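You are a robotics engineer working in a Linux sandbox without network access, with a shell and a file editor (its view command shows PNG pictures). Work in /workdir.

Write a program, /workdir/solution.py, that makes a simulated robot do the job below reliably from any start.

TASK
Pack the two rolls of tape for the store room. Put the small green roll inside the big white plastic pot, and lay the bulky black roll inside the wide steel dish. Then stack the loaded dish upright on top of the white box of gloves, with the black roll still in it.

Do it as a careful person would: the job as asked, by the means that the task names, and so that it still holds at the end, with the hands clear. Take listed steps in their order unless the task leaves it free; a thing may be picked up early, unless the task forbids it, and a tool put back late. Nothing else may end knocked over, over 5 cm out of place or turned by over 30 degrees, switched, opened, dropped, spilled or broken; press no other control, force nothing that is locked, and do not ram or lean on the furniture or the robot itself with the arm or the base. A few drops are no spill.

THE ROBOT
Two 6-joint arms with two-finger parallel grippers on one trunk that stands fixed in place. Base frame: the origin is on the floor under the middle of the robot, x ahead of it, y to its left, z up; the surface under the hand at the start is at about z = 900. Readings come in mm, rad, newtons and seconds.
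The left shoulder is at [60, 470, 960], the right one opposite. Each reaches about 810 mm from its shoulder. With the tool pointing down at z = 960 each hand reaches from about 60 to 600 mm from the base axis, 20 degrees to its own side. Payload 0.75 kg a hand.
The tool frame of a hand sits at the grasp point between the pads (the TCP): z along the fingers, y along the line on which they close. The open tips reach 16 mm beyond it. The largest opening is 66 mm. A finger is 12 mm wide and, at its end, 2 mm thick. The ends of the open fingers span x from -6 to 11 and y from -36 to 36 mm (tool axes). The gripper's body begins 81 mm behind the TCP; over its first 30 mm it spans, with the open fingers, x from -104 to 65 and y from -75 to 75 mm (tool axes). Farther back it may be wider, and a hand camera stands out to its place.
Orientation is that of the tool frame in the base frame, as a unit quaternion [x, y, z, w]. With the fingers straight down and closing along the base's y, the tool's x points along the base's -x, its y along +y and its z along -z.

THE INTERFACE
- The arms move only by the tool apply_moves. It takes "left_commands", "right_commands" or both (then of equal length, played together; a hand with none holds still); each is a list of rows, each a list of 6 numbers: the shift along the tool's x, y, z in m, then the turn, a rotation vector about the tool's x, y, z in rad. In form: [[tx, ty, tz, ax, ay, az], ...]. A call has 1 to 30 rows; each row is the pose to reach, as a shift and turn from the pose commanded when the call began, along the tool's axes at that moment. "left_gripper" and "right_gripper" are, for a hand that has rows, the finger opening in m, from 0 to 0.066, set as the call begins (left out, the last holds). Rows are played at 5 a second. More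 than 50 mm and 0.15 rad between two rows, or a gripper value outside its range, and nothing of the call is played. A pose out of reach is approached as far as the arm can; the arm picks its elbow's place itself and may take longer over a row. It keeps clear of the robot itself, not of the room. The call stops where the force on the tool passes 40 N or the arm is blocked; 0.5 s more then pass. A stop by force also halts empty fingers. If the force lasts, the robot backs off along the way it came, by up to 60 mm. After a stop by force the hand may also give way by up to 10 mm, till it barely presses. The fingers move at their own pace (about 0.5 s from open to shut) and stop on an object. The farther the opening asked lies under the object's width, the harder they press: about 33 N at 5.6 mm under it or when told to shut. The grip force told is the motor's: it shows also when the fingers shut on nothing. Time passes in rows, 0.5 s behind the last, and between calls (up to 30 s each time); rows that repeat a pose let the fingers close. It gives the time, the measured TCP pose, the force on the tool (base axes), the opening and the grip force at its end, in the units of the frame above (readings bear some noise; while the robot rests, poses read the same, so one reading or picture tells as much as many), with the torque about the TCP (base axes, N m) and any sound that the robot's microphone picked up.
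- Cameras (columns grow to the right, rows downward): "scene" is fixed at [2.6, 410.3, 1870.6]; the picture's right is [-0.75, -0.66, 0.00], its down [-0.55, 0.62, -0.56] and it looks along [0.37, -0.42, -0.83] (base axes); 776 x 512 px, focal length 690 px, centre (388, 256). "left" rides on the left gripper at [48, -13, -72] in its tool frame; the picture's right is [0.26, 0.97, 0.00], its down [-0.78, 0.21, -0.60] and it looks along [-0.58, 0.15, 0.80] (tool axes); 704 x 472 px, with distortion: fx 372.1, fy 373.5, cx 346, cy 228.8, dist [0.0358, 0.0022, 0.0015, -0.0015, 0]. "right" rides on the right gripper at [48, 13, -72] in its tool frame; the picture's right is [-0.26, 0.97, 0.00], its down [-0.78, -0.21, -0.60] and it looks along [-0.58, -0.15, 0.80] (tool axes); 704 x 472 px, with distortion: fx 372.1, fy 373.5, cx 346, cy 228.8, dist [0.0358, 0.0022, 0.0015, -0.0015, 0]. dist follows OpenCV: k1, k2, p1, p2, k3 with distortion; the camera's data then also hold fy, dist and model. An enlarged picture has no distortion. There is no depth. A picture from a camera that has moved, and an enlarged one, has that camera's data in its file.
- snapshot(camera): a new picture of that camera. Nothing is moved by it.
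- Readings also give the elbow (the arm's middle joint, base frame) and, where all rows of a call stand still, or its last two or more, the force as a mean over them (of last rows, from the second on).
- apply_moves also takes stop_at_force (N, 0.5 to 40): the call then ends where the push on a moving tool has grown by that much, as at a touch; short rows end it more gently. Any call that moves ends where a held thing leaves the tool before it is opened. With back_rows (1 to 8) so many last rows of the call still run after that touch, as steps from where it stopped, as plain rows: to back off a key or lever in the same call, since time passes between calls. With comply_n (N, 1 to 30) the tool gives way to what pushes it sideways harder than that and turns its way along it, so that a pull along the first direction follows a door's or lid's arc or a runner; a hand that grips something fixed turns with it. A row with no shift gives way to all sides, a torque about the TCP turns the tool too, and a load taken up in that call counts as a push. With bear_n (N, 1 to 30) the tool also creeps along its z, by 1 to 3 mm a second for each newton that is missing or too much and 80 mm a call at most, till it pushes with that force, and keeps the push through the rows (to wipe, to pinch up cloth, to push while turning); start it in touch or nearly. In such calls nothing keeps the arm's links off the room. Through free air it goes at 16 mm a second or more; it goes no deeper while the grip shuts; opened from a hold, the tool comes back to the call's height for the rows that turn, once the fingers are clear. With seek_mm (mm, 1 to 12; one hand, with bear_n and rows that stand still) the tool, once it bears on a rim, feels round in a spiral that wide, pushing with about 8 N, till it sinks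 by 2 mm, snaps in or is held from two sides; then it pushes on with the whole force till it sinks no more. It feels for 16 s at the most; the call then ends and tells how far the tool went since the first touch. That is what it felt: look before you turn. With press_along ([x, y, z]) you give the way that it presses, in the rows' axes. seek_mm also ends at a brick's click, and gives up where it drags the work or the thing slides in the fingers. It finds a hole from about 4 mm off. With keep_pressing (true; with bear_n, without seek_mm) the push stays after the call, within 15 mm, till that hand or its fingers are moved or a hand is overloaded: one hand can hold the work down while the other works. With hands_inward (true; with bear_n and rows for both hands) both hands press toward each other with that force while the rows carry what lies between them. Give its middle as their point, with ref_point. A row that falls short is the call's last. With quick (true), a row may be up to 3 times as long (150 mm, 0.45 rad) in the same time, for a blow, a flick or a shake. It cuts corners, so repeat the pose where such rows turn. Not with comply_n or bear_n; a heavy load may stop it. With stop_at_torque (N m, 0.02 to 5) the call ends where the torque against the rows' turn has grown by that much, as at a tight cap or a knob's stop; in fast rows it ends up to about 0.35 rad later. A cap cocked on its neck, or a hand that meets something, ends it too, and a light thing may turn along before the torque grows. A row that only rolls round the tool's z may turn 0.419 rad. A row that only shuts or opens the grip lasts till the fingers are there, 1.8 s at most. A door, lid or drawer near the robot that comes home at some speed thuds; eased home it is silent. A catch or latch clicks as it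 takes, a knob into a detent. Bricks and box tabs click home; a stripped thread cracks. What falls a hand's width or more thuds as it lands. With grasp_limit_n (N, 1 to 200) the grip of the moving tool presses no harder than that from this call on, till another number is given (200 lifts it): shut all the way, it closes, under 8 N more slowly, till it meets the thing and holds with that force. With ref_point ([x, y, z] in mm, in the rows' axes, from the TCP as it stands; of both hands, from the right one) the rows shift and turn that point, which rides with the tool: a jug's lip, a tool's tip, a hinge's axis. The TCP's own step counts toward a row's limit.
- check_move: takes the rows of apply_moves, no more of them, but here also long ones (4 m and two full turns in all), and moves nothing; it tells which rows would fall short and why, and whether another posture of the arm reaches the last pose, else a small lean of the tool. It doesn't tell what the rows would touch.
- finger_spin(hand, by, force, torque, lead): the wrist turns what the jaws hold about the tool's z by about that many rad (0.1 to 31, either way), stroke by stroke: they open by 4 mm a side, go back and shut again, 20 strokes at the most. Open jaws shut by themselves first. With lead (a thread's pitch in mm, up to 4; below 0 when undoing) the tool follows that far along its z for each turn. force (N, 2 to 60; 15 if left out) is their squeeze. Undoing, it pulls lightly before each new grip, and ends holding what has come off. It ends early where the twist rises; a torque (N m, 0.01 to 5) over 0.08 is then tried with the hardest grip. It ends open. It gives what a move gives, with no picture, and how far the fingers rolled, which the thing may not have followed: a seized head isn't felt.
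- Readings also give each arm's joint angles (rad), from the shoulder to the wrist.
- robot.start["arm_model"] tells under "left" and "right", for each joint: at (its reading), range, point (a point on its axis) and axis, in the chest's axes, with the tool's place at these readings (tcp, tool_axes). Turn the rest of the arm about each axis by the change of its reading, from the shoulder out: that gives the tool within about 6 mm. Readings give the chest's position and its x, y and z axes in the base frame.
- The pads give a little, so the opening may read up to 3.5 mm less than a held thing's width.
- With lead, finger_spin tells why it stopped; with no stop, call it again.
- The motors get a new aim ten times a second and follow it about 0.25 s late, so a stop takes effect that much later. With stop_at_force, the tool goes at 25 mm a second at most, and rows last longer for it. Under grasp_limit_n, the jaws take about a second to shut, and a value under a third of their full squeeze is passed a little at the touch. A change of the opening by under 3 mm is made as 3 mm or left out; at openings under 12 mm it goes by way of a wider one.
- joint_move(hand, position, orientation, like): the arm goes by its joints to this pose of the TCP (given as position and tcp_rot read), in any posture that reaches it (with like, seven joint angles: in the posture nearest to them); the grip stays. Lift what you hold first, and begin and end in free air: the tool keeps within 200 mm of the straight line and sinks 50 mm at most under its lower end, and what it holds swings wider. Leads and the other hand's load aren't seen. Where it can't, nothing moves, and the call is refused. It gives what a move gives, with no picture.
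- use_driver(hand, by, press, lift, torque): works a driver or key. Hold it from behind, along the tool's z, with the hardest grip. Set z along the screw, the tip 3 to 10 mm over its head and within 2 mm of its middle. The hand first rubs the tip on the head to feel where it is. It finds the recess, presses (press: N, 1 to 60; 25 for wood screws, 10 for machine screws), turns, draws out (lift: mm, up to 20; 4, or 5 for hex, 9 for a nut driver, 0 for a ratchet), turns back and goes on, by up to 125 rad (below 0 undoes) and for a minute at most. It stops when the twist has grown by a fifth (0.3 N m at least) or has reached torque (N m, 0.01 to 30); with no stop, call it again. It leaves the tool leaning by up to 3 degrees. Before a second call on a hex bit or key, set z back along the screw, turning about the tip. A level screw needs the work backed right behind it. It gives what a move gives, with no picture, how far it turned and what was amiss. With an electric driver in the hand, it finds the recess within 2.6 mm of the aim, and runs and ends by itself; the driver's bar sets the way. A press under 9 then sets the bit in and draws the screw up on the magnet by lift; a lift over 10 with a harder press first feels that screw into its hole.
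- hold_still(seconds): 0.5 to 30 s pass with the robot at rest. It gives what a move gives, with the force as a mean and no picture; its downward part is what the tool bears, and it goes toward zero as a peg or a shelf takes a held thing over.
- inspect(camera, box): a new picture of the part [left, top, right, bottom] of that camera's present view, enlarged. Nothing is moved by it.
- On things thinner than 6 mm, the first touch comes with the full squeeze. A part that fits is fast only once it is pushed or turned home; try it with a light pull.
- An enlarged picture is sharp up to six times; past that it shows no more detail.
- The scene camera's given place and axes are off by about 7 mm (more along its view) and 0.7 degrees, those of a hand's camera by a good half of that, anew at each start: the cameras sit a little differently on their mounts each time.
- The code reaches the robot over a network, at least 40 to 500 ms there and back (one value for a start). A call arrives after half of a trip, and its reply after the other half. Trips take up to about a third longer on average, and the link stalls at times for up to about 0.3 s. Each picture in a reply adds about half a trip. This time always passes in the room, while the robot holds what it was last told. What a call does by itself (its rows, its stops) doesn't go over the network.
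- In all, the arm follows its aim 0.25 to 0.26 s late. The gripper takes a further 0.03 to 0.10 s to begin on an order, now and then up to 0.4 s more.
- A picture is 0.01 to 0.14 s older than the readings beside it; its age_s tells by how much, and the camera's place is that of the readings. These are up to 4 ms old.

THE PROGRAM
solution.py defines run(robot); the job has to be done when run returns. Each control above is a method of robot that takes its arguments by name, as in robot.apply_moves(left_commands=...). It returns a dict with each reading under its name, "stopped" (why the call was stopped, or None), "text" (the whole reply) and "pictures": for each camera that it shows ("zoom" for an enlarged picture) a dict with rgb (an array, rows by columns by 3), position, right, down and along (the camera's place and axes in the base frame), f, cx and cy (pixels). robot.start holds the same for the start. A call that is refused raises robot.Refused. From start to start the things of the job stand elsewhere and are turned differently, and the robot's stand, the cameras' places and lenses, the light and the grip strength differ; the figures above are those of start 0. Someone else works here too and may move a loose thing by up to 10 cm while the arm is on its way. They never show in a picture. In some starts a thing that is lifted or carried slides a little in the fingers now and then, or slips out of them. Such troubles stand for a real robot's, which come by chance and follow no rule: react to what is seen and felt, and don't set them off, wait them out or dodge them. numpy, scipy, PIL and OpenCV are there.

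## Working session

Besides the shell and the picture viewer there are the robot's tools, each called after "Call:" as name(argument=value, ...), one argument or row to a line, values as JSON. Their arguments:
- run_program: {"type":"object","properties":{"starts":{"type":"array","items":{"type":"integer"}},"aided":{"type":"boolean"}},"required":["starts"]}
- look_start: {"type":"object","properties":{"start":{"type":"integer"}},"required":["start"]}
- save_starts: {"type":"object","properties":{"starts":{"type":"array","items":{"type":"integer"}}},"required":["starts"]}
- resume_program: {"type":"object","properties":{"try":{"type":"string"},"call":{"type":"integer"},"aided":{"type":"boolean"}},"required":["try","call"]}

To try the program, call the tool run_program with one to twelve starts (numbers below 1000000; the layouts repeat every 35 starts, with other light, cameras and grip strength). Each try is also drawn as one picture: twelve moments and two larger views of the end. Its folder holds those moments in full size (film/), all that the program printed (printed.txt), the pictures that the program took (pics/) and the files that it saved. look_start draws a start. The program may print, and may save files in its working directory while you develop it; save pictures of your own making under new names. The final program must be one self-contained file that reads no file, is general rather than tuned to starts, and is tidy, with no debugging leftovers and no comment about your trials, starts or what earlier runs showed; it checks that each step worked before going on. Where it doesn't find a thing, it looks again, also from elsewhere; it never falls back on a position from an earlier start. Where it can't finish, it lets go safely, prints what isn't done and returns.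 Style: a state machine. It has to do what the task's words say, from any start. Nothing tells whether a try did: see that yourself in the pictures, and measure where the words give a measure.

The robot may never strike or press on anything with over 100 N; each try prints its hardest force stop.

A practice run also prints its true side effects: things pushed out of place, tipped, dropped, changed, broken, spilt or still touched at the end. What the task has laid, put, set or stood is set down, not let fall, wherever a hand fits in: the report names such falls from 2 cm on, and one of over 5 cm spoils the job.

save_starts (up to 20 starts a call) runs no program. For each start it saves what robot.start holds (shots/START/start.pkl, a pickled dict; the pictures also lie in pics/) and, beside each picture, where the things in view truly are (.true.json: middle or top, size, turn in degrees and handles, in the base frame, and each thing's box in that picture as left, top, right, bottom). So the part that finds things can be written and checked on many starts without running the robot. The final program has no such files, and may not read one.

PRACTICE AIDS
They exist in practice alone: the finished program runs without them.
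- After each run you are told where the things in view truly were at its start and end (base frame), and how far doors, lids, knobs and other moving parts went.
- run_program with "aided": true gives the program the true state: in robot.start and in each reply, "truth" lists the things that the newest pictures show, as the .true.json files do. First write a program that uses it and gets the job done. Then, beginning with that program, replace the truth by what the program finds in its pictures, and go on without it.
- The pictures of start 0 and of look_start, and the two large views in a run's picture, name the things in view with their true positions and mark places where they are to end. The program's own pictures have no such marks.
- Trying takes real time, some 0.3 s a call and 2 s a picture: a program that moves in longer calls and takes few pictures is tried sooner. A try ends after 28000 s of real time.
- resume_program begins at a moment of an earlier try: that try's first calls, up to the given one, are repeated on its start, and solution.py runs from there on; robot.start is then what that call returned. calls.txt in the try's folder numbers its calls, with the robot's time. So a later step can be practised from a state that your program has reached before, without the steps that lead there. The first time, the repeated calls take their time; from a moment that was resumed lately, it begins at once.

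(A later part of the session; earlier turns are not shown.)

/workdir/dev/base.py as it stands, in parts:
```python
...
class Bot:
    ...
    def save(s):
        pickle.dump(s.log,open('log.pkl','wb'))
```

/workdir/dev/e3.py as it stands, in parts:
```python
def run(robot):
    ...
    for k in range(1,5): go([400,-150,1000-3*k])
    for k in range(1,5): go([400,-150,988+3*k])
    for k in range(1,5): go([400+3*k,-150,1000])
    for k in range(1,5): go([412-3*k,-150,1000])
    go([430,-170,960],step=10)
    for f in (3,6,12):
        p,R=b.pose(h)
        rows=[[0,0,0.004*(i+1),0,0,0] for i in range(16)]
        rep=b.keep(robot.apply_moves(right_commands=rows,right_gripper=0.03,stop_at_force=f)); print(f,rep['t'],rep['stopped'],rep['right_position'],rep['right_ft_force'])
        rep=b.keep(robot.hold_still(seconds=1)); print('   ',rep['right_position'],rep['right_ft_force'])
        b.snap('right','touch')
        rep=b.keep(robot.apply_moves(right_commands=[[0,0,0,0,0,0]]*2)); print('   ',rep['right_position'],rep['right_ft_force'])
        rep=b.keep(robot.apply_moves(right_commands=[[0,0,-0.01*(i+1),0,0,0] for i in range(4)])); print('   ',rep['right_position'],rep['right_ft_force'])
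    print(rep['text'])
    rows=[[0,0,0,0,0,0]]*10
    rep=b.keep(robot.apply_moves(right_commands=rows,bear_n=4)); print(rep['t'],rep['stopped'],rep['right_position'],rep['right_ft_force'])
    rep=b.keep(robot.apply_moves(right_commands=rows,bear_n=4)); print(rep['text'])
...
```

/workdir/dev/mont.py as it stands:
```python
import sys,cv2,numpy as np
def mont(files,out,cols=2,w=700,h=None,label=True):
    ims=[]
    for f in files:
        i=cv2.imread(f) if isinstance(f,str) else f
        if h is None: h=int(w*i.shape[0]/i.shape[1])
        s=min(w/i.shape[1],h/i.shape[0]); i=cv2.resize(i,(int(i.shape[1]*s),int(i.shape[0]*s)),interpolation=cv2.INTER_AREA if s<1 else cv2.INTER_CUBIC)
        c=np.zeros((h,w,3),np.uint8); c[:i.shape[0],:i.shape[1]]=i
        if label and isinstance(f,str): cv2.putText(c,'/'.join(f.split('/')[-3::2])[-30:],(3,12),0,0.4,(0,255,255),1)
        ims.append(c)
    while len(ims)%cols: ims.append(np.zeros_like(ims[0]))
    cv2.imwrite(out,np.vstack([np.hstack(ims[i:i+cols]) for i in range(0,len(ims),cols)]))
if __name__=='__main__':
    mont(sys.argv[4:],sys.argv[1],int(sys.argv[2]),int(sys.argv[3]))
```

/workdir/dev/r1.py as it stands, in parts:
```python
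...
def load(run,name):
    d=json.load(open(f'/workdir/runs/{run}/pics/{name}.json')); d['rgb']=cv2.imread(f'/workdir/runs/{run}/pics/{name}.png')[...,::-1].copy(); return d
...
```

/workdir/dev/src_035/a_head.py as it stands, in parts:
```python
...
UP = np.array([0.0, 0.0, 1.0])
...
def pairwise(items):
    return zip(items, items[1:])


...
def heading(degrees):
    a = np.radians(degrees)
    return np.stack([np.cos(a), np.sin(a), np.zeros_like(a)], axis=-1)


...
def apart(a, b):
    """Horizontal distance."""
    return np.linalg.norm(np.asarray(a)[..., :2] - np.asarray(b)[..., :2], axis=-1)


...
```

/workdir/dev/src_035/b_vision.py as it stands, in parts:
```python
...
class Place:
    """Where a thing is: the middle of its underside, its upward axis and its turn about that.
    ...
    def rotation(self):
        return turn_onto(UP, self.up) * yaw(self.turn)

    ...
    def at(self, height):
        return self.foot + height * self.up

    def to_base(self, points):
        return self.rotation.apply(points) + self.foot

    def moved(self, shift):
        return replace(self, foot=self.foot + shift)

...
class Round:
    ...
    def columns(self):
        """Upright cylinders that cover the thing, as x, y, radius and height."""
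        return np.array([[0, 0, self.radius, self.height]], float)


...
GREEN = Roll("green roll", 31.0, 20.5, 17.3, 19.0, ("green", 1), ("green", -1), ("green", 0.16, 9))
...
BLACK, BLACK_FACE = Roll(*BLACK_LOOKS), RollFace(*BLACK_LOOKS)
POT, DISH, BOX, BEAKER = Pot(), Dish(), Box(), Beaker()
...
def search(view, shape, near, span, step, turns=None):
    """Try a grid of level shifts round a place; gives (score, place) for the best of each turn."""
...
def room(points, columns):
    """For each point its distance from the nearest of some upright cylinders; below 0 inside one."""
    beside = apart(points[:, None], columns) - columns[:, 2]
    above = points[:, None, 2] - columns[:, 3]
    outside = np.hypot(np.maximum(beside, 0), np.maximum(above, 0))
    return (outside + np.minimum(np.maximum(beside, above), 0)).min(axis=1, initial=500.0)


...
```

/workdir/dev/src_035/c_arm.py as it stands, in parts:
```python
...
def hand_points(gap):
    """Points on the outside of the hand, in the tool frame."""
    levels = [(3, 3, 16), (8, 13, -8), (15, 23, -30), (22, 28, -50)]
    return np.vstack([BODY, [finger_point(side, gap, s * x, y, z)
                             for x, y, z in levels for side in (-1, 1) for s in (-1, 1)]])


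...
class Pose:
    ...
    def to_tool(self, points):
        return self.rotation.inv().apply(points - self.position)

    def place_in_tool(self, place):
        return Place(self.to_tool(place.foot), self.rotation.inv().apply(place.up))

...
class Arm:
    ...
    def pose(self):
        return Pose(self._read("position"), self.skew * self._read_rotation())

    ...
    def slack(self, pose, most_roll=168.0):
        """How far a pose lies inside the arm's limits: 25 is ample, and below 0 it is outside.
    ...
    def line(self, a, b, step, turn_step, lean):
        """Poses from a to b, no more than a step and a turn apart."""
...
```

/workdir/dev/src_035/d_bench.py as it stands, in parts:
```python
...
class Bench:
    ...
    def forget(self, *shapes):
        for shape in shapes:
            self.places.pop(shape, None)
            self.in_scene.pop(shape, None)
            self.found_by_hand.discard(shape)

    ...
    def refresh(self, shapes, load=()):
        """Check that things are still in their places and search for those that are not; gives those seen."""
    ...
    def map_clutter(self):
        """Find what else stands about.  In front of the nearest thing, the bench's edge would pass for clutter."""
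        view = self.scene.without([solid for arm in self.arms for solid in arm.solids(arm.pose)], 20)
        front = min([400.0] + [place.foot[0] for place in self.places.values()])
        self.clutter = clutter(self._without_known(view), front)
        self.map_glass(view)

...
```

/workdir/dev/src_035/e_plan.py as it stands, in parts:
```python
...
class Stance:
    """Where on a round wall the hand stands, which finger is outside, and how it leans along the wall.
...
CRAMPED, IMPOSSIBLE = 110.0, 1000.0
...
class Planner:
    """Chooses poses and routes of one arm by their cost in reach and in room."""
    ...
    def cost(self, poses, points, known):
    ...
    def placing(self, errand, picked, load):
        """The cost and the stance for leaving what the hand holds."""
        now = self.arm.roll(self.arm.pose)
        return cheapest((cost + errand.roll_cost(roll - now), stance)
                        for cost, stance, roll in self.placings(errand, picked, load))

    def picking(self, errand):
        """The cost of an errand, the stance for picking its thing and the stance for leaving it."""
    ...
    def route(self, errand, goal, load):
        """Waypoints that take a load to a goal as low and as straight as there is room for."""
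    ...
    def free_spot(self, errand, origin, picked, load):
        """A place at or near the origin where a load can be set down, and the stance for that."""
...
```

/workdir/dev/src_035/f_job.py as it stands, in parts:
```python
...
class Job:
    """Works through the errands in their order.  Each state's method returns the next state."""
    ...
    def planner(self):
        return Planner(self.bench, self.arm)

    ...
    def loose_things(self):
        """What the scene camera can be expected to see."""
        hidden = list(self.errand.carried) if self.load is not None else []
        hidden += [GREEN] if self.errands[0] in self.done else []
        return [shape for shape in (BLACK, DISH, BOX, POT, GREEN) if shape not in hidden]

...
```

Call:
save_starts(
  starts=[20060,20061,20062,20063,20064,20065,20066,20067,20068,20069,20070,20071,20072,20073,20074,20075,20076,20077,20078,20079],
)

```text
shots/20060: start.pkl, pics/000_scene.true.json, pics/000_right.true.json, pics/000_left.true.json
shots/20061: start.pkl, pics/000_scene.true.json, pics/000_right.true.json, pics/000_left.true.json
shots/20062: start.pkl, pics/000_scene.true.json, pics/000_right.true.json, pics/000_left.true.json
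shots/20063: start.pkl, pics/000_scene.true.json, pics/000_right.true.json, pics/000_left.true.json
shots/20064: start.pkl, pics/000_scene.true.json, pics/000_right.true.json, pics/000_left.true.json
shots/20065: start.pkl, pics/000_scene.true.json, pics/000_right.true.json, pics/000_left.true.json
shots/20066: start.pkl, pics/000_scene.true.json, pics/000_right.true.json, pics/000_left.true.json
shots/20067: start.pkl, pics/000_scene.true.json, pics/000_right.true.json, pics/000_left.true.json
shots/20068: start.pkl, pics/000_scene.true.json, pics/000_right.true.json, pics/000_left.true.json
shots/20069: start.pkl, pics/000_scene.true.json, pics/000_right.true.json, pics/000_left.true.json
shots/20070: start.pkl, pics/000_scene.true.json, pics/000_right.true.json, pics/000_left.true.json
shots/20071: start.pkl, pics/000_scene.true.json, pics/000_right.true.json, pics/000_left.true.json
shots/20072: start.pkl, pics/000_scene.true.json, pics/000_right.true.json, pics/000_left.true.json
shots/20073: start.pkl, pics/000_scene.true.json, pics/000_right.true.json, pics/000_left.true.json
shots/20074: start.pkl, pics/000_scene.true.json, pics/000_right.true.json, pics/000_left.true.json
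shots/20075: start.pkl, pics/000_scene.true.json, pics/000_right.true.json, pics/000_left.true.json
shots/20076: start.pkl, pics/000_scene.true.json, pics/000_right.true.json, pics/000_left.true.json
shots/20077: start.pkl, pics/000_scene.true.json, pics/000_right.true.json, pics/000_left.true.json
shots/20078: start.pkl, pics/000_scene.true.json, pics/000_right.true.json, pics/000_left.true.json
shots/20079: start.pkl, pics/000_scene.true.json, pics/000_right.true.json, pics/000_left.true.json
```

Call:
save_starts(
  starts=[20080,20081,20082,20083,20084,20085,20086,20087,20088,20089,20090,20091,20092,20093,20094,20095,20096,20097,20098,20099],
)

```text
shots/20080: start.pkl, pics/000_scene.true.json, pics/000_right.true.json, pics/000_left.true.json
shots/20081: start.pkl, pics/000_scene.true.json, pics/000_right.true.json, pics/000_left.true.json
shots/20082: start.pkl, pics/000_scene.true.json, pics/000_right.true.json, pics/000_left.true.json
shots/20083: start.pkl, pics/000_scene.true.json, pics/000_right.true.json, pics/000_left.true.json
shots/20084: start.pkl, pics/000_scene.true.json, pics/000_right.true.json, pics/000_left.true.json
shots/20085: start.pkl, pics/000_scene.true.json, pics/000_right.true.json, pics/000_left.true.json
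shots/20086: start.pkl, pics/000_scene.true.json, pics/000_right.true.json, pics/000_left.true.json
shots/20087: start.pkl, pics/000_scene.true.json, pics/000_right.true.json, pics/000_left.true.json
shots/20088: start.pkl, pics/000_scene.true.json, pics/000_right.true.json, pics/000_left.true.json
shots/20089: start.pkl, pics/000_scene.true.json, pics/000_right.true.json, pics/000_left.true.json
shots/20090: start.pkl, pics/000_scene.true.json, pics/000_right.true.json, pics/000_left.true.json
shots/20091: start.pkl, pics/000_scene.true.json, pics/000_right.true.json, pics/000_left.true.json
shots/20092: start.pkl, pics/000_scene.true.json, pics/000_right.true.json, pics/000_left.true.json
shots/20093: start.pkl, pics/000_scene.true.json, pics/000_right.true.json, pics/000_left.true.json
shots/20094: start.pkl, pics/000_scene.true.json, pics/000_right.true.json, pics/000_left.true.json
shots/20095: start.pkl, pics/000_scene.true.json, pics/000_right.true.json, pics/000_left.true.json
shots/20096: start.pkl, pics/000_scene.true.json, pics/000_right.true.json, pics/000_left.true.json
shots/20097: start.pkl, pics/000_scene.true.json, pics/000_right.true.json, pics/000_left.true.json
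shots/20098: start.pkl, pics/000_scene.true.json, pics/000_right.true.json, pics/000_left.true.json
shots/20099: start.pkl, pics/000_scene.true.json, pics/000_right.true.json, pics/000_left.true.json
```

Call:
save_starts(
  starts=[20100,20101,20102,20103,20104,20105,20106,20107,20108,20109,20110,20111,20112,20113,20114,20115,20116,20117,20118,4223],
)

```text
shots/20100: start.pkl, pics/000_scene.true.json, pics/000_right.true.json, pics/000_left.true.json
shots/20101: start.pkl, pics/000_scene.true.json, pics/000_right.true.json, pics/000_left.true.json
shots/20102: start.pkl, pics/000_scene.true.json, pics/000_right.true.json, pics/000_left.true.json
shots/20103: start.pkl, pics/000_scene.true.json, pics/000_right.true.json, pics/000_left.true.json
shots/20104: start.pkl, pics/000_scene.true.json, pics/000_right.true.json, pics/000_left.true.json
shots/20105: start.pkl, pics/000_scene.true.json, pics/000_right.true.json, pics/000_left.true.json
shots/20106: start.pkl, pics/000_scene.true.json, pics/000_right.true.json, pics/000_left.true.json
shots/20107: start.pkl, pics/000_scene.true.json, pics/000_right.true.json, pics/000_left.true.json
shots/20108: start.pkl, pics/000_scene.true.json, pics/000_right.true.json, pics/000_left.true.json
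shots/20109: start.pkl, pics/000_scene.true.json, pics/000_right.true.json, pics/000_left.true.json
shots/20110: start.pkl, pics/000_scene.true.json, pics/000_right.true.json, pics/000_left.true.json
shots/20111: start.pkl, pics/000_scene.true.json, pics/000_right.true.json, pics/000_left.true.json
shots/20112: start.pkl, pics/000_scene.true.json, pics/000_right.true.json, pics/000_left.true.json
shots/20113: start.pkl, pics/000_scene.true.json, pics/000_right.true.json, pics/000_left.true.json
shots/20114: start.pkl, pics/000_scene.true.json, pics/000_right.true.json, pics/000_left.true.json
shots/20115: start.pkl, pics/000_scene.true.json, pics/000_right.true.json, pics/000_left.true.json
shots/20116: start.pkl, pics/000_scene.true.json, pics/000_right.true.json, pics/000_left.true.json
shots/20117: start.pkl, pics/000_scene.true.json, pics/000_right.true.json, pics/000_left.true.json
shots/20118: start.pkl, pics/000_scene.true.json, pics/000_right.true.json, pics/000_left.true.json
shots/4223: start.pkl, pics/000_scene.true.json, pics/000_right.true.json, pics/000_left.true.json
```

```bash
cd /workdir && cat > dev/x1.py <<'E'
import glob,numpy as np,cv2,sys
for cam in ('scene','left','right'):
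  rows=[]
  for f in sorted(glob.glob(f'shots/*/pics/000_{cam}.png')):
    im=cv2.imread(f)[...,::-1].astype(np.float32)
    px=im[::4,::4].reshape(-1,3); g=px.mean(1)
    lo,hi=np.percentile(g,[62,92]); w=np.median(px[(g>=max(lo,.6*hi))&(g<=hi)],axis=0)
    rows.append((w.mean(),(px.min(1)>248).mean(),(px.max(1)>250).mean(),f.split('/')[1],w))
  rows.sort(key=lambda r:-r[0])
  print(cam,len(rows))
  for r in rows[:9]+rows[-4:]: print('%.0f %.2f %.2f'%r[:3],r[3],r[4])
E
python dev/x1.py; cat dev/p1.py | head -40
```

```text
scene 155
255 0.54 0.56 4223 [255. 255. 255.]
188 0.00 0.01 23 [192. 193. 179.]
179 0.02 0.05 20054 [175. 185. 177.]
178 0.01 0.01 20065 [178. 183. 174.]
175 0.00 0.00 20108 [172. 179. 173.]
173 0.00 0.00 20077 [184. 176. 158.]
172 0.00 0.01 20118 [179. 174. 162.]
168 0.00 0.00 20072 [171. 169. 164.]
166 0.00 0.00 20074 [169. 169. 160.]
106 0.00 0.00 20005 [109. 111.  99.]
99 0.00 0.00 20071 [103. 102.  92.]
95 0.00 0.00 20116 [94. 98. 94.]
95 0.00 0.00 9 [94. 99. 93.]
left 155
255 0.27 0.33 23 [255. 255. 254.]
247 0.18 0.25 20053 [253. 252. 235.]
225 0.01 0.03 20105 [224. 229. 221.]
219 0.00 0.15 4223 [204. 223. 230.]
215 0.00 0.07 27 [231. 220. 194.]
209 0.00 0.00 20082 [213. 213. 201.]
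208 0.00 0.00 20076 [218. 213. 193.]
206 0.00 0.00 20093 [208. 210. 200.]
206 0.00 0.00 20118 [219. 207. 191.]
132 0.00 0.00 30 [132. 135. 128.]
129 0.00 0.00 20102 [131. 132. 124.]
124 0.00 0.00 20017 [125. 128. 120.]
122 0.00 0.00 20063 [126. 125. 114.]
right 155
208 0.00 0.00 20101 [212. 213. 198.]
179 0.00 0.00 23 [174. 179. 185.]
178 0.00 0.00 20028 [185. 179. 169.]
173 0.00 0.00 20029 [180. 174. 165.]
173 0.00 0.00 20077 [177. 178. 164.]
172 0.00 0.00 20010 [179. 177. 159.]
171 0.00 0.00 20118 [175. 174. 163.]
170 0.00 0.00 20088 [176. 173. 161.]
170 0.00 0.00 20069 [174. 176. 159.]
110 0.00 0.00 20019 [111. 114. 106.]
109 0.00 0.00 15 [113. 112. 103.]
105 0.00 0.00 20079 [108. 107. 101.]
100 0.00 0.00 22 [100. 104.  96.]
import pickle,json,sys,glob,time
exec(''.join(open(f).read() for f in sorted(glob.glob('/workdir/src/[a-e]_*.py'))))
np.set_printoptions(suppress=True,precision=0,linewidth=200)
NAMES={GREEN:'insulating tape',POT:'waste water pot',BLACK:'duct tape',DISH:'steel parts dish',BOX:'box of nitrile gloves'}
def alltruth(s):
    T={}
    for f in glob.glob(f'/workdir/shots/{s}/pics/*.true.json'):
        for t in json.load(open(f))['things']: T[t['name']]=t
    return T
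def cols(T):
    C=[]
    for n,t in T.items():
        if n in NAMES.values() or 'foot_top_z' not in t: continue
        sx,sy=t['size'][:2];r=min(sx,sy)/2;R=yaw(t['yaw'])
        for a in np.linspace(-1,1,5):
            p=R.apply([a*(sx/2-r),a*(sy/2-r),0])+t['centre']; C.append([p[0],p[1],r,t['foot_top_z'][1]])
    return np.array(C)
class Rb: pass
def setup(s):
    rb=Rb();rb.start=pickle.load(open(f'/workdir/shots/{s}/start.pkl','rb'));link=Link(rb);arms=[Arm(link,n) for n in('left','right')]
    b=Bench(link,arms);T=alltruth(s)
    if 'insulating tape' not in T: return None
    b.places={k:Place(np.array([*T[v]['centre'][:2],900.]),UP,T[v]['yaw'] if k is BOX else 0) for k,v in NAMES.items()}
    true=dict(b.places)
    f=locate(b.scene,BOX,true[BOX],44,3,.5);b.shift=(true[BOX].foot-f.foot)*[1,1,0];b.scene.origin+=b.shift
    b.map_clutter()
    return link,arms,b,cols(T)
if __name__=='__main__':
  for s in [int(a) for a in sys.argv[1:]]:
    r=setup(s)
    if r is None: print(s,'no green');continue
    link,arms,b,C=r;out=[];t=time.process_time()
    for e in (GreenIntoPot(),BlackIntoDish(),DishOntoBox()):
        opts=[(*Planner(b,a).picking(e),a) for a in arms];c,st,st2,a=min(opts,key=lambda o:o[0]);pl=Planner(b,a)
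        place=b.places[e.thing];low=e.grip.pose(place,st);hov=e.grip.pose(place,st,e.grip.depth+30)
        load=low.to_tool(place.to_base(e.thing.hull));tg=b.places[e.target]
        goal=e.pose(a,tg,st2,e.hover);fin=e.pose(a,tg,st2,0)
        K=b.columns(without=(BLACK,DISH) if e.thing is DISH else (e.thing,))
        pts=np.vstack([low.to_base(hand_points(e.grip.entry_gap)),hov.to_base(hand_points(66))])
        vp=pl.viewpoints(e.thing,low.rotation)[0];vt=pl.viewpoints(e.target,fin.rotation)[0]
```

```bash
cd /workdir && cat > dev/x2.py <<'E'
import pickle,json,sys,glob,time,os
exec(''.join(open(f).read() for f in sorted(glob.glob('/workdir/src/[a-f]_*.py'))))
cv2.setNumThreads(1)
np.set_printoptions(suppress=True,precision=0,linewidth=200)
NAMES={GREEN:'insulating tape',POT:'waste water pot',BLACK:'duct tape',DISH:'steel parts dish',BOX:'box of nitrile gloves'}
class Rb:
    class Refused(Exception): pass
    def __init__(s,n): s.start=pickle.load(open(f'/workdir/shots/{n}/start.pkl','rb'))
    def snapshot(s,camera): return {'pictures':s.start['pictures']}
    def inspect(s,camera,box):
        p=dict(s.start['pictures']['scene']); l,t,r,b=box; k=776/(r-l)
        M=np.array([[k,0,-k*(l-.5)-.5],[0,k,-k*(t-.5)-.5]])
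        p['rgb']=cv2.warpAffine(p['rgb'],M,(776,int(k*(b-t))),flags=cv2.INTER_CUBIC)
        p['f']*=k; p['cx']=k*p['cx']+M[0,2]; p['cy']=k*p['cy']+M[1,2]
        if 'fy' in p: p['fy']*=k
        return {'pictures':{'zoom':p}}
def truth(s):
    return {t['name']:t for t in json.load(open(f'/workdir/shots/{s}/pics/000_scene.true.json'))['things'] if 'centre' in t}
def one(s):
    job=Job(Rb(s)); b=job.bench; T=truth(s)
    b.refresh(job.loose_things()); out=[]
    for sh,n in NAMES.items():
        p=b.places.get(sh)
        if n not in T: out.append('%s hidden%s'%(sh.name[:5],' FALSE' if p else ''))
        elif not p: out.append('%s MISS'%sh.name[:5])
        elif apart(p.foot,T[n]['centre'])>40: out.append('%s WRONG q%.2f'%(sh.name[:5],p.quality))
        elif p.quality<.68: out.append('%s q%.2f'%(sh.name[:5],p.quality))
    return s,out
if __name__=='__main__':
    from multiprocessing import Pool
    S=[int(a) for a in sys.argv[1:]] or sorted(map(int,os.listdir('/workdir/shots')))
    with Pool(2) as P:
        for s,o in P.imap(one,S):
            if o: print(s,s%35,'; '.join(o),flush=True)
E
time OMP_NUM_THREADS=1 OPENBLAS_NUM_THREADS=1 python dev/x2.py > /tmp/x2_base.txt; cat /tmp/x2_base.txt
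```

```text
Still running in the background as job /tmp/bash_jobs.1000/b5ba18c5f26f (pid 11827).
```

```bash
cd /workdir && cat > dev/x3.py <<'E'
import sys; sys.argv,args=sys.argv[:1],sys.argv[1:]
exec(open('/workdir/dev/x2.py').read().split("if __name__")[0])
job=Job(Rb(4223)); b=job.bench; arm=job.arms[1]; job.arm=arm; e=job.errand=job.errands[2]
b.places[BOX]=Place(np.array([542.8,-43.7,889.7]),UP,-90.); b.places[POT]=Place(np.array([349.9,141.2,900]),UP)
b.places[GREEN]=Place(np.array([548.4,141.8,900]),UP)
origin=Place(np.array([365.4,-170.5,899.6]),UP)
b.places[DISH]=origin; b.places[BLACK]=Place(np.array([330.,-360,900]),UP)
b.scene.origin+=(6.5,-15.8,0); b.map_clutter(); b.forget(GREEN,DISH,BLACK)
st=Stance(195,-1,24); pinch=e.grip.pose(origin,st); st=replace(st,held=pinch.place_in_tool(origin))
load=np.vstack([pinch.to_tool(origin.to_base(DISH.hull)),pinch.to_tool(origin.moved(14*UP).to_base(BLACK.hull))])
p=e.pose(arm,b.places[BOX],st,18); print(p.position)
job.link.readings=dict(job.link.readings); job.link.readings['right_position']=p.position; job.link.readings['right_tcp_rot']=p.rotation.as_quat()
pl=job.planner
spot,st2=pl.free_spot(e,origin,st,load); print(spot.foot,st2.azimuth)
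goal=e.grip.pose(spot.moved(45*UP),st2)
pts=np.vstack([hand_points(2.4),load]); known=b.columns()
for q in arm.line(p,goal,25,20,False): print(q.position,arm.slack(q),room(q.to_base(pts),known).min(),pl.cost([q],pts,known))
print([w.position for w in pl.route(e,goal,load)])
E
python dev/x3.py; python - <<'E'
import glob,re
for f in sorted(glob.glob('/workdir/runs/0[23]*_*/trace.txt')):
    if int(f.split('/')[3][:3])<27: continue
    L=open(f).read().split('\n')
    for i,l in enumerate(L):
        if 'SET_DOWN dish' in l:
            a=[x for x in L[max(0,i-6):i] if 'confirm box' in x]
            if not a: continue
            z=float(re.search(r'aim \[ *\S+ +\S+ +(\S+?) *\]',a[-1])[1])
            fe=L[i+1]; n=re.findall(r'(\d+):(-?[\d.]+)/(-?\d+)',fe)
            if not n: continue
            hs=(33, 26, 20, 15, 11, 8, 5, 2, -1, -4, -7, -10, -13, -16, -19)
            k=len(set(x[0] for x in n))-1
            left=hs[k]+float(n[-1][1])
            print(f.split('/')[3],l.split()[4],'boxz %.1f left %.1f sum %.1f'%(z,left,z+left),fe.split()[1])
E
```

```text
[ 476.  -66. 1006.]
[ 365. -170.  900.] 120
[ 466.  -69. 1004.] 20.501783875074555 6.5733579125167125 35.15418788342192
[ 456.  -72. 1002.] 14.733763235367382 5.304053373333886 49.30925357192796
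[ 446.  -75. 1000.] 7.337452750019877 4.035891504684855 127.29211648744231
[436. -78. 998.] -0.4673884596335995 4.5408046128010255 1289.434904030741
[426. -81. 996.] -7.591355734113659 17.604746211022967 1305.2601505342186
[416. -85. 994.] -22.73257106322754 38.22162634483176 1355.2
[406. -88. 992.] -40.42730657973121 55.987540537815825 1355.2
[396. -91. 990.] -51.649158959256056 57.427703387916836 1355.2
[386. -94. 988.] -54.658813168934955 43.08469249750046 1355.2
[376. -97. 986.] -49.00648863260358 26.64429404756458 1355.8756457463526
[ 366. -100.  984.] -15.826764467762189 47.12616052027251 1355.2
[ 356. -103.  982.] 8.694331120161484 77.65904466663554 66.60719058537143
[ 346. -106.  980.] 21.223716478960466 77.45604713754709 1.5686348954402218
[ 336. -109.  978.] 35.12381746639839 66.27289129995371 0.0
[ 326. -112.  976.] 49.52852614052032 53.799125610245234 0.0
028_start4202 left boxz 902.4 left 0.6 sum 903.0 True
028_start4203 left boxz 894.6 left 1.1 sum 895.7 True
028_start4204 right boxz 902.9 left -0.5 sum 902.4 True
028_start4206 left boxz 896.8 left 6.7 sum 903.5 True
028_start4207 left boxz 892.4 left 3.6 sum 896.0 True
028_start4208 left boxz 893.4 left 8.3 sum 901.7 True
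028_start4211 left boxz 900.0 left -0.7 sum 899.3 True
028_start4214 left boxz 900.8 left 8.0 sum 908.8 True
028_start4226 right boxz 892.7 left 3.2 sum 895.9 True
028_start4227 right boxz 898.1 left 3.0 sum 901.1 True
028_start4229 right boxz 899.1 left 9.1 sum 908.2 True
028_start4230 left boxz 896.9 left 6.4 sum 903.3 True
030_start12 right boxz 896.8 left 9.5 sum 906.3 True
030_start34 left boxz 896.6 left -2.1 sum 894.5 True
030_start4208 left boxz 886.2 left 4.1 sum 890.3 True
030_start4230 left boxz 897.1 left 1.6 sum 898.7 True
030_start58 right boxz 891.1 left 9.2 sum 900.3 True
030_start63 left boxz 897.8 left 7.3 sum 905.1 True
035_start4200 left boxz 895.7 left 2.3 sum 898.0 True
035_start4201 left boxz 894.6 left 4.2 sum 898.8 True
035_start4205 right boxz 892.3 left 10.6 sum 902.9 True
035_start4209 left boxz 893.7 left 5.6 sum 899.3 True
035_start4210 right boxz 902.0 left -4.0 sum 898.0 True
035_start4212 left boxz 896.1 left 12.9 sum 909.0 True
035_start4213 right boxz 895.5 left 2.9 sum 898.4 True
035_start4215 left boxz 893.2 left 7.0 sum 900.2 True
035_start4216 left boxz 892.6 left 14.1 sum 906.7 True
035_start4217 left boxz 901.8 left 4.7 sum 906.5 True
035_start4218 right boxz 894.1 left 3.8 sum 897.9 True
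035_start4219 right boxz 892.4 left 5.8 sum 898.2 True
036_start4220 left boxz 902.9 left 15.1 sum 918.0 True
036_start4221 left boxz 891.1 left -1.6 sum 889.5 True
036_start4223 right boxz 889.7 left 18.5 sum 908.2 True
036_start4224 left boxz 897.5 left 12.9 sum 910.4 True
036_start4225 left boxz 895.7 left 11.8 sum 907.5 True
036_start4228 left boxz 897.9 left 5.2 sum 903.1 True
036_start4231 left boxz 899.7 left 4.2 sum 903.9 True
036_start4232 right boxz 899.3 left 4.5 sum 903.8 True
036_start4233 left boxz 898.7 left -2.0 sum 896.7 True
036_start4234 left boxz 896.3 left 6.0 sum 902.3 True
036_start7008 left boxz 889.7 left 10.2 sum 899.9 TrueTraceback (most recent call last):
  File "/workdir/dev/x3.py", line 18, in <module>
    print([w.position for w in pl.route(e,goal,load)])
                               ~~~~~~~~^^^^^^^^^^^^^
  File "<string>", line 1489, in route
Trouble: there is no free way for the dish
```

```bash
cd /workdir && cat > dev/x4.py <<'E'
import sys; sys.argv,args=sys.argv[:1],sys.argv[1:]
exec(open('/workdir/dev/x2.py').read().split("if __name__")[0])
def put(job,p):
    job.link.readings=dict(job.link.readings); n=job.arm.name
    job.link.readings[n+'_position']=p.position; job.link.readings[n+'_tcp_rot']=p.rotation.as_quat()
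def judge(job,goal,load):
    e,arm=job.errand,job.arm
    try: W=job.planner.route(e,goal,load)
    except Trouble: return -999,-999
    P=[p for a,b in pairwise([arm.pose]+W) for p in arm.line(a,b,15,8,e.may_lean)]
    pts=np.vstack([hand_points(e.grip.wall),load]); K=job.bench.columns(without=(e.thing,))
    return min(arm.slack(p) for p in P),min(room(p.to_base(pts),K).min() for p in P[3:])
def case(a):
    s,seed=a; rng=np.random.default_rng(seed*100+s); out=[]
    job=Job(Rb(s)); b=job.bench; T={}
    for f in glob.glob(f'/workdir/shots/{s}/pics/*.true.json'):
        for t in json.load(open(f))['things']:
            if 'centre' in t: T[t['name']]=t
    if any(n not in T for n in NAMES.values()): return []
    b.places={k:Place(np.array([*T[v]['centre'][:2],900.]),UP,T[v]['yaw'] if k is BOX else 0) for k,v in NAMES.items()}
    if seed:
        sh=[GREEN,POT,BLACK,DISH,DISH][rng.integers(5)]
        for _ in range(50):
            p=b.places[sh].moved(rng.uniform(50,90)*heading(rng.uniform(0,360)))
            if room(p.at(15)[None],b.columns(without=(sh,)))[0]>sh.radius+8 and 260<p.foot[0]<620: b.places[sh]=p; break
    for k,e in enumerate(job.errands):
        job.errand=e; keep=dict(b.places)
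        (c,st,_),job.arm=min(((Planner(b,a).picking(e),a) for a in job.arms),key=lambda r:r[0][0]); arm=job.arm
        if c<IMPOSSIBLE:
            origin=b.places[e.thing]; pinch=e.grip.pose(origin,st); st=replace(st,held=pinch.place_in_tool(origin))
            load=np.vstack([pinch.to_tool(b.places[x].to_base(x.hull)) for x in e.carried]); b.forget(*e.carried)
            put(job,pinch.moved(25*UP)); t=time.process_time()
            c2,st2=job.planner.placing(e,st,load); hover=e.pose(arm,b.places[e.target],st2,e.hover)
            go=judge(job,hover,load); t1=time.process_time()-t; put(job,hover); t=time.process_time()
            try:
                spot,st3=job.planner.free_spot(e,origin,st2,load)[:2]
                back=judge(job,e.grip.pose(spot.moved(45*UP),st3),load)
            except Trouble: back=(-999,-999); st3=st
            out.append((s,seed,k,c,*go,*back,t1,time.process_time()-t,st.azimuth,st2.azimuth,st3.azimuth))
        b.places=keep
        if k==0: b.forget(GREEN)
        if k==1: b.places[BLACK]=b.places[DISH].moved(14*UP)
    return out
if __name__=='__main__':
    from multiprocessing import Pool
    with Pool(2) as P: R=np.array([r for o in P.map(case,[(s,seed) for s in range(35) for seed in range(int(args[0]))]) for r in o])
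    np.save('/tmp/x4.npy',R)
    for k in range(3):
        r=R[R[:,2]==k]; print(k,len(r),'go slack<8: %d <0: %d none %d clear<10: %d | back slack<8: %d <0: %d none %d clear<10 %d| time %.1f %.1f'%((r[:,4]<8).sum(),(r[:,4]<0).sum(),(r[:,4]<-900).sum(),(r[:,5]<10).sum(),(r[:,6]<8).sum(),(r[:,6]<0).sum(),(r[:,6]<-900).sum(),(r[:,7]<10).sum(),r[:,8].max(),r[:,9].max()))
    print(R[(R[:,4]<5)|(R[:,6]<0)][:40])
E
sleep 200; cat /tmp/x2_base.txt; ls /tmp/bash_jobs.1000/b5ba18c5f26f
```

```text
0 0 dish q0.64
1 1 pot q0.65; black q0.66; dish q0.61; box o q0.67
2 2 black q0.62; dish q0.60; box o MISS
3 3 pot MISS; black q0.64; dish q0.65
4 4 green q0.67; pot q0.65; dish q0.66
5 5 green q0.64; pot MISS
7 7 green q0.65; pot q0.60; black MISS; dish MISS; box o q0.64
8 8 pot q0.66; dish q0.61
9 9 pot MISS; dish MISS
10 10 green q0.63; pot MISS; dish MISS
11 11 pot q0.60; black MISS
12 12 pot q0.60; black q0.67; dish q0.60
13 13 pot q0.64; dish q0.61; box o q0.67
15 15 black MISS; dish q0.68
16 16 pot MISS; black q0.68
17 17 green MISS; pot MISS; black q0.60; dish q0.61
18 18 green MISS; pot MISS; black MISS
19 19 pot q0.62; black MISS
20 20 pot q0.60; black q0.63; dish MISS
21 21 green WRONG q0.71; pot MISS; dish q0.63
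22 22 pot MISS; black MISS
24 24 dish q0.67
25 25 black MISS
27 27 black MISS
28 28 pot MISS; dish q0.58; box o q0.66
29 29 black q0.67; box o q0.61
30 30 pot MISS; black MISS; dish MISS; box o q0.64
31 31 green q0.64; pot MISS; black MISS; dish MISS
32 32 pot q0.60; dish q0.61; box o q0.64
34 34 green MISS; pot MISS; black MISS; dish MISS
4223 23 green MISS; pot MISS; black MISS; dish MISS; box o MISS
20000 15 pot q0.61; dish q0.64; box o q0.63
20001 16 pot q0.58; dish q0.64; box o q0.63
20002 17 black MISS; box o q0.63
20003 18 black q0.62
20004 19 pot q0.64; dish q0.61; box o MISS
20005 20 green q0.67; pot q0.66
20006 21 green MISS; black MISS
20007 22 black q0.60; dish q0.61
20008 23 black q0.67
20009 24 pot q0.61; black q0.67; dish q0.58; box o q0.61
20010 25 pot MISS; black MISS; dish MISS
20011 26 green q0.60; pot MISS; black q0.62; dish q0.68; box o MISS
20012 27 dish q0.58
20015 30 pot MISS; black MISS; dish MISS; box o q0.59
20016 31 green MISS; pot MISS; dish MISS
20017 32 green MISS; pot MISS; dish MISS; box o q0.63
20018 33 green MISS; pot MISS; black q0.65; dish MISS; box o MISS
20019 34 green MISS
20020 0 green MISS; pot MISS; dish MISS; box o q0.59
20021 1 green q0.62; pot q0.62; black q0.67; dish MISS; box o q0.59
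20022 2 pot MISS; black MISS; dish MISS
20023 3 green MISS; black MISS; dish q0.68
20024 4 pot MISS; black q0.65
20025 5 green WRONG q0.68; pot MISS; dish MISS
20026 6 green MISS
20027 7 green MISS; pot MISS; black q0.67; dish MISS
20028 8 green q0.66; pot q0.64; dish q0.61
20029 9 green MISS; pot q0.65; black q0.65; dish q0.60
20030 10 black MISS; box o q0.61
20031 11 green q0.64
20032 12 green q0.67
20033 13 pot MISS; dish q0.65
20034 14 pot MISS; black MISS; dish MISS
20035 15 pot q0.59
20036 16 pot q0.65; black q0.65; dish q0.58
20037 17 green MISS; pot MISS; black MISS; dish q0.66
20038 18 box o q0.64
20039 19 box o q0.62
20040 20 dish q0.67
20041 21 pot q0.59; black q0.61; dish q0.61; box o q0.58
20042 22 green MISS; pot q0.65; black MISS; dish q0.65
20043 23 pot q0.67; black MISS; dish q0.60; box o q0.68
20044 24 black q0.64; dish q0.62
20045 25 black MISS; dish q0.64
20046 26 green MISS; pot MISS; dish q0.65; box o q0.62
20047 27 black q0.67; box o q0.58
20048 28 green MISS; dish MISS
20049 29 black MISS; dish MISS; box o MISS
20050 30 pot MISS; black MISS; dish MISS
20051 31 black q0.61; dish q0.66; box o q0.67
20053 33 pot MISS; black MISS; dish q0.58; box o q0.66
20054 34 pot MISS; dish MISS; box o MISS
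20056 1 box o q0.62
20057 2 pot q0.66
20058 3 pot MISS; black q0.66; dish q0.63
20059 4 black MISS; dish q0.66
20060 5 green MISS; pot MISS; black MISS; box o q0.65
20061 6 black q0.66; box o q0.65
20062 7 green MISS; pot MISS; black MISS; dish q0.68
20063 8 pot MISS; dish q0.67; box o q0.67
20064 9 pot q0.59; black q0.59
20065 10 dish q0.66
20066 11 box o q0.65
20067 12 pot MISS; dish MISS
20068 13 box o q0.68
20069 14 green MISS; pot MISS; black MISS; dish MISS; box o q0.60
20070 15 dish q0.60; box o q0.60
20071 16 pot MISS; black MISS; dish q0.61
20072 17 green q0.67; pot q0.58; dish q0.62; box o MISS
20073 18 black q0.67
20074 19 black q0.64; dish q0.63
20075 20 pot q0.66; dish q0.64
20076 21 pot MISS; black q0.61; dish MISS; box o q0.62
20077 22 green MISS; black MISS; dish MISS
20078 23 box o q0.68
20079 24 black MISS; dish q0.59; box o q0.66
20080 25 black MISS; dish MISS
20081 26 black MISS
20082 27 pot q0.62; dish q0.68
20083 28 dish q0.62; box o q0.59
20084 29 black q0.62
20085 30 pot MISS; black MISS; dish MISS
20086 31 green MISS; pot MISS; black q0.62; dish MISS; box o q0.59
20087 32 green MISS; pot MISS; black MISS; dish q0.63
20088 33 black q0.65
20089 34 green MISS; pot MISS; black MISS; dish MISS
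20090 0 green q0.61; pot q0.59; dish MISS
20091 1 green MISS; pot MISS; box o q0.62
20092 2 green q0.58; pot MISS
20093 3 black MISS
20094 4 green q0.66; pot MISS; dish MISS
20095 5 pot q0.67; black MISS; dish q0.63
20096 6 pot MISS; dish q0.59
20097 7 black MISS
20099 9 green q0.64; pot q0.58; dish q0.64; box o q0.67
20100 10 green MISS; pot MISS; dish MISS
20101 11 pot MISS; dish MISS
20102 12 green MISS; pot MISS; black MISS; dish MISS
20103 13 pot q0.63; black q0.65; dish q0.67
20104 14 black q0.64; box o q0.62
20105 15 pot MISS
20106 16 box o q0.60
20107 17 green MISS; pot MISS; black MISS; dish q0.65
20110 20 green q0.67; pot q0.61; black q0.64
20111 21 green q0.63; pot MISS; dish q0.67
20112 22 black MISS
20113 23 pot q0.60; black MISS
20114 24 green MISS; black MISS; dish q0.58
20115 25 black q0.62
20116 26 green MISS; pot MISS; black q0.64; dish MISS; box o MISS
20117 27 black q0.68; dish q0.64
20118 28 black q0.66
pid
rc
stderr
stdout
waiter
```

```bash
cd /workdir && python - <<'E'
s=open('dev/x2.py').read()
a=s.index("        p=dict(s.start['pictures']['scene'])"); b=s.index("def truth")
s=s[:a]+"        return {'pictures':{'zoom':s.start['pictures']['scene']}}\n"+s[b:]
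s=s.replace("p.quality<.68","p.quality<.0")
open('dev/x2.py','w').write(s)
E
export OMP_NUM_THREADS=1 OPENBLAS_NUM_THREADS=1; cat /tmp/bash_jobs.1000/b5ba18c5f26f/stderr; time python dev/x4.py 3
```

```text
real	10m55.417s
user	21m1.750s
sys	0m16.333s
0 105 go slack<8: 0 <0: 0 none 0 clear<10: 1 | back slack<8: 0 <0: 0 none 0 clear<10 0| time 0.6 0.4
1 105 go slack<8: 0 <0: 0 none 0 clear<10: 0 | back slack<8: 0 <0: 0 none 0 clear<10 0| time 0.1 0.2
2 105 go slack<8: 1 <0: 0 none 0 clear<10: 3 | back slack<8: 14 <0: 14 none 14 clear<10 21| time 0.4 0.6
[[   4.    2.    2.   10.   21.   42. -999. -999.    0.    1.  210.  195.  150.]
 [  10.    0.    2.   20.   17.   42. -999. -999.    0.    1.  210.  195.  150.]
 [  10.    1.    2.   20.   17.   42. -999. -999.    0.    1.  210.  195.  150.]
 [  10.    2.    2.   20.   17.   23. -999. -999.    0.    1.  210.  195.  120.]
 [  16.    1.    2.   28.   17.   42. -999. -999.    0.    1.   90.  105.   30.]
 [  19.    0.    2.   11.   21.   42. -999. -999.    0.    1.  210.  195.  120.]
 [  19.    1.    2.   11.   21.   42. -999. -999.    0.    1.  210.  195.  120.]
 [  19.    2.    2.   11.   21.   42. -999. -999.    0.    1.  210.  195.  120.]
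 [  23.    0.    2.   10.   21.   42. -999. -999.    0.    1.  195.  195.  120.]
 [  23.    1.    2.   10.   21.   42. -999. -999.    0.    1.  195.  195.  120.]
 [  23.    2.    2.   10.   21.   42. -999. -999.    0.    1.  195.  195.  120.]
 [  26.    0.    2.   19.   22.   33. -999. -999.    0.    1.  255.  270.    0.]
 [  26.    1.    2.   27.   15.   19. -999. -999.    0.    1.  255.  240.    0.]
 [  26.    2.    2.   19.   22.   24. -999. -999.    0.    1.  240.  270.    0.]]
real	5m57.391s
user	11m5.607s
sys	0m1.258s
```

```bash
cd /workdir && cat dev/pic.py; ls runs/036_start4223/pics | head -20; python dev/pic.py 036_start4223 002_zoom 027_zoom 009_left 181_right; cat dev/sub.py
```

```text
# pic.py run n1 n2 ... : montage of pictures by trace call number
import sys,glob,os; sys.path.insert(0,'/workdir/dev')
from mont import mont
import cv2,numpy as np
fs=[]
for a in sys.argv[1:]:
    if '_start' in a and ':' not in a: run=a; continue
    fs.append(f'/workdir/runs/{run}/pics/{a}.png')
mont(fs,'/workdir/view/a.png',2 if len(fs)<=6 else 3,704 if len(fs)<=6 else 520)
000_left.json
000_left.png
000_right.json
000_right.png
000_scene.json
000_scene.png
001_scene.json
001_scene.png
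002_zoom.json
002_zoom.png
003_zoom.json
003_zoom.png
004_zoom.json
004_zoom.png
006_scene.json
006_scene.png
007_zoom.json
007_zoom.png
008_zoom.json
008_zoom.png
def sub(path,a,b,n=1):
    path='/workdir/'+path; s=open(path).read(); assert s.count(a)>=1,(path,a); open(path,'w').write(s.replace(a,b,n))
H,V,A,B,P,J,T='src/a_head.py','src/b_vision.py','src/c_arm.py','src/d_bench.py','src/e_plan.py','src/f_job.py','dev/trace.py'[ WARN:0@0.038] global loadsave.cpp:275 findDecoder imread_('/workdir/runs/036_start4223/pics/009_left.png'): can't open/read file: check file path/integrity
Traceback (most recent call last):
  File "/workdir/dev/pic.py", line 9, in <module>
    mont(fs,'/workdir/view/a.png',2 if len(fs)<=6 else 3,704 if len(fs)<=6 else 520)
    ~~~~^^^^^^^^^^^^^^^^^^^^^^^^^^^^^^^^^^^^^^^^^^^^^^^^^^^^^^^^^^^^^^^^^^^^^^^^^^^^
  File "/workdir/dev/mont.py", line 7, in mont
    s=min(w/i.shape[1],h/i.shape[0]); i=cv2.resize(i,(int(i.shape[1]*s),int(i.shape[0]*s)),interpolation=cv2.INTER_AREA if s<1 else cv2.INTER_CUBIC)
            ^^^^^^^
AttributeError: 'NoneType' object has no attribute 'shape'
```

View /workdir/view/a.png

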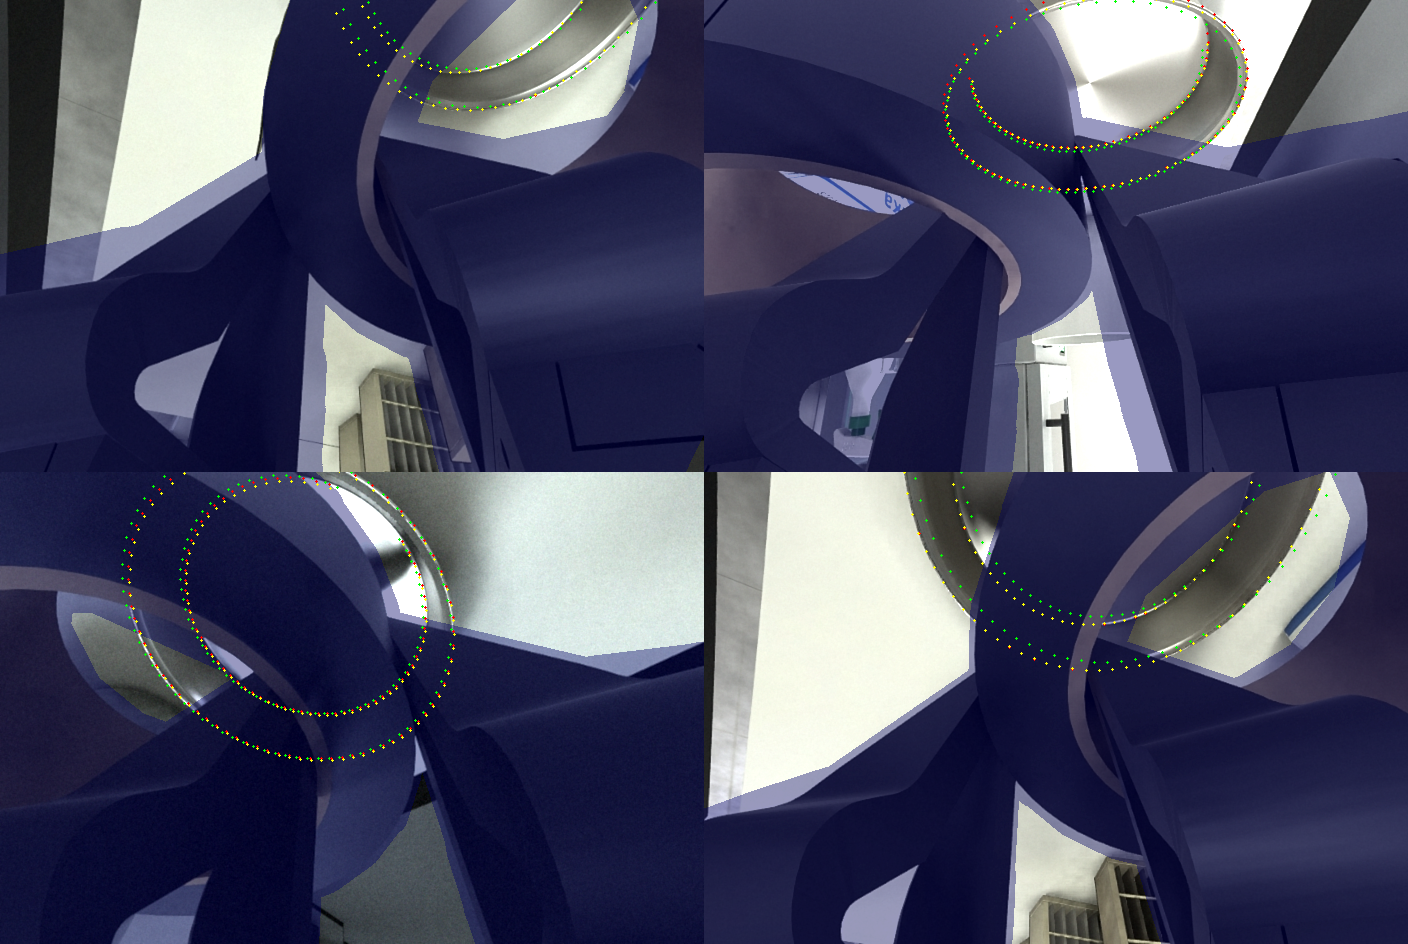

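```bash
cd /workdir && ls runs/036_start4223/pics | grep png | tr '\n' ' '; python dev/pic.py 036_start4223 002_zoom 003_zoom $(cd runs/036_start4223/pics; ls *_left.png | sed -n '2p;4p' | sed s/.png//)
```

```text
000_left.png 000_right.png 000_scene.png 001_scene.png 002_zoom.png 003_zoom.png 004_zoom.png 006_scene.png 007_zoom.png 008_zoom.png 011_left.png 014_left.png 016_left.png 019_left.png 022_left.png 025_scene.png 026_zoom.png 027_zoom.png 031_left.png 032_scene.png 033_zoom.png 034_scene.png 035_zoom.png 036_zoom.png 038_left.png 039_scene.png 040_zoom.png 041_zoom.png 044_left.png 045_scene.png 046_zoom.png 047_zoom.png 049_zoom.png 050_zoom.png 054_left.png 061_left.png 073_scene.png 074_zoom.png 075_zoom.png 077_zoom.png 078_zoom.png 079_left.png 081_left.png 106_left.png 108_scene.png 109_zoom.png 110_zoom.png 111_zoom.png 112_zoom.png 115_right.png 117_right.png 119_scene.png 120_zoom.png 121_zoom.png 122_zoom.png 125_right.png 126_scene.png 127_zoom.png 129_right.png 130_scene.png 131_zoom.png 135_right.png 138_right.png 147_right.png 148_scene.png 149_zoom.png 150_right.png 152_right.png 153_right.png 171_right.png 173_scene.png 174_zoom.png 175_zoom.png 177_right.png 180_right.png 182_scene.png 183_zoom.png 184_zoom.png 186_right.png 187_scene.png 189_right.png 191_scene.png 192_zoom.png 193_zoom.png 194_zoom.png 196_left.png 199_left.png 202_left.png 204_scene.png 205_zoom.png 206_zoom.png 207_zoom.png 209_right.png 210_scene.png 212_right.png 213_scene.png 214_zoom.png 217_right.png 223_right.png 231_scene.png 232_zoom.png 233_zoom.png 234_right.png 237_right.png 250_right.png 
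```

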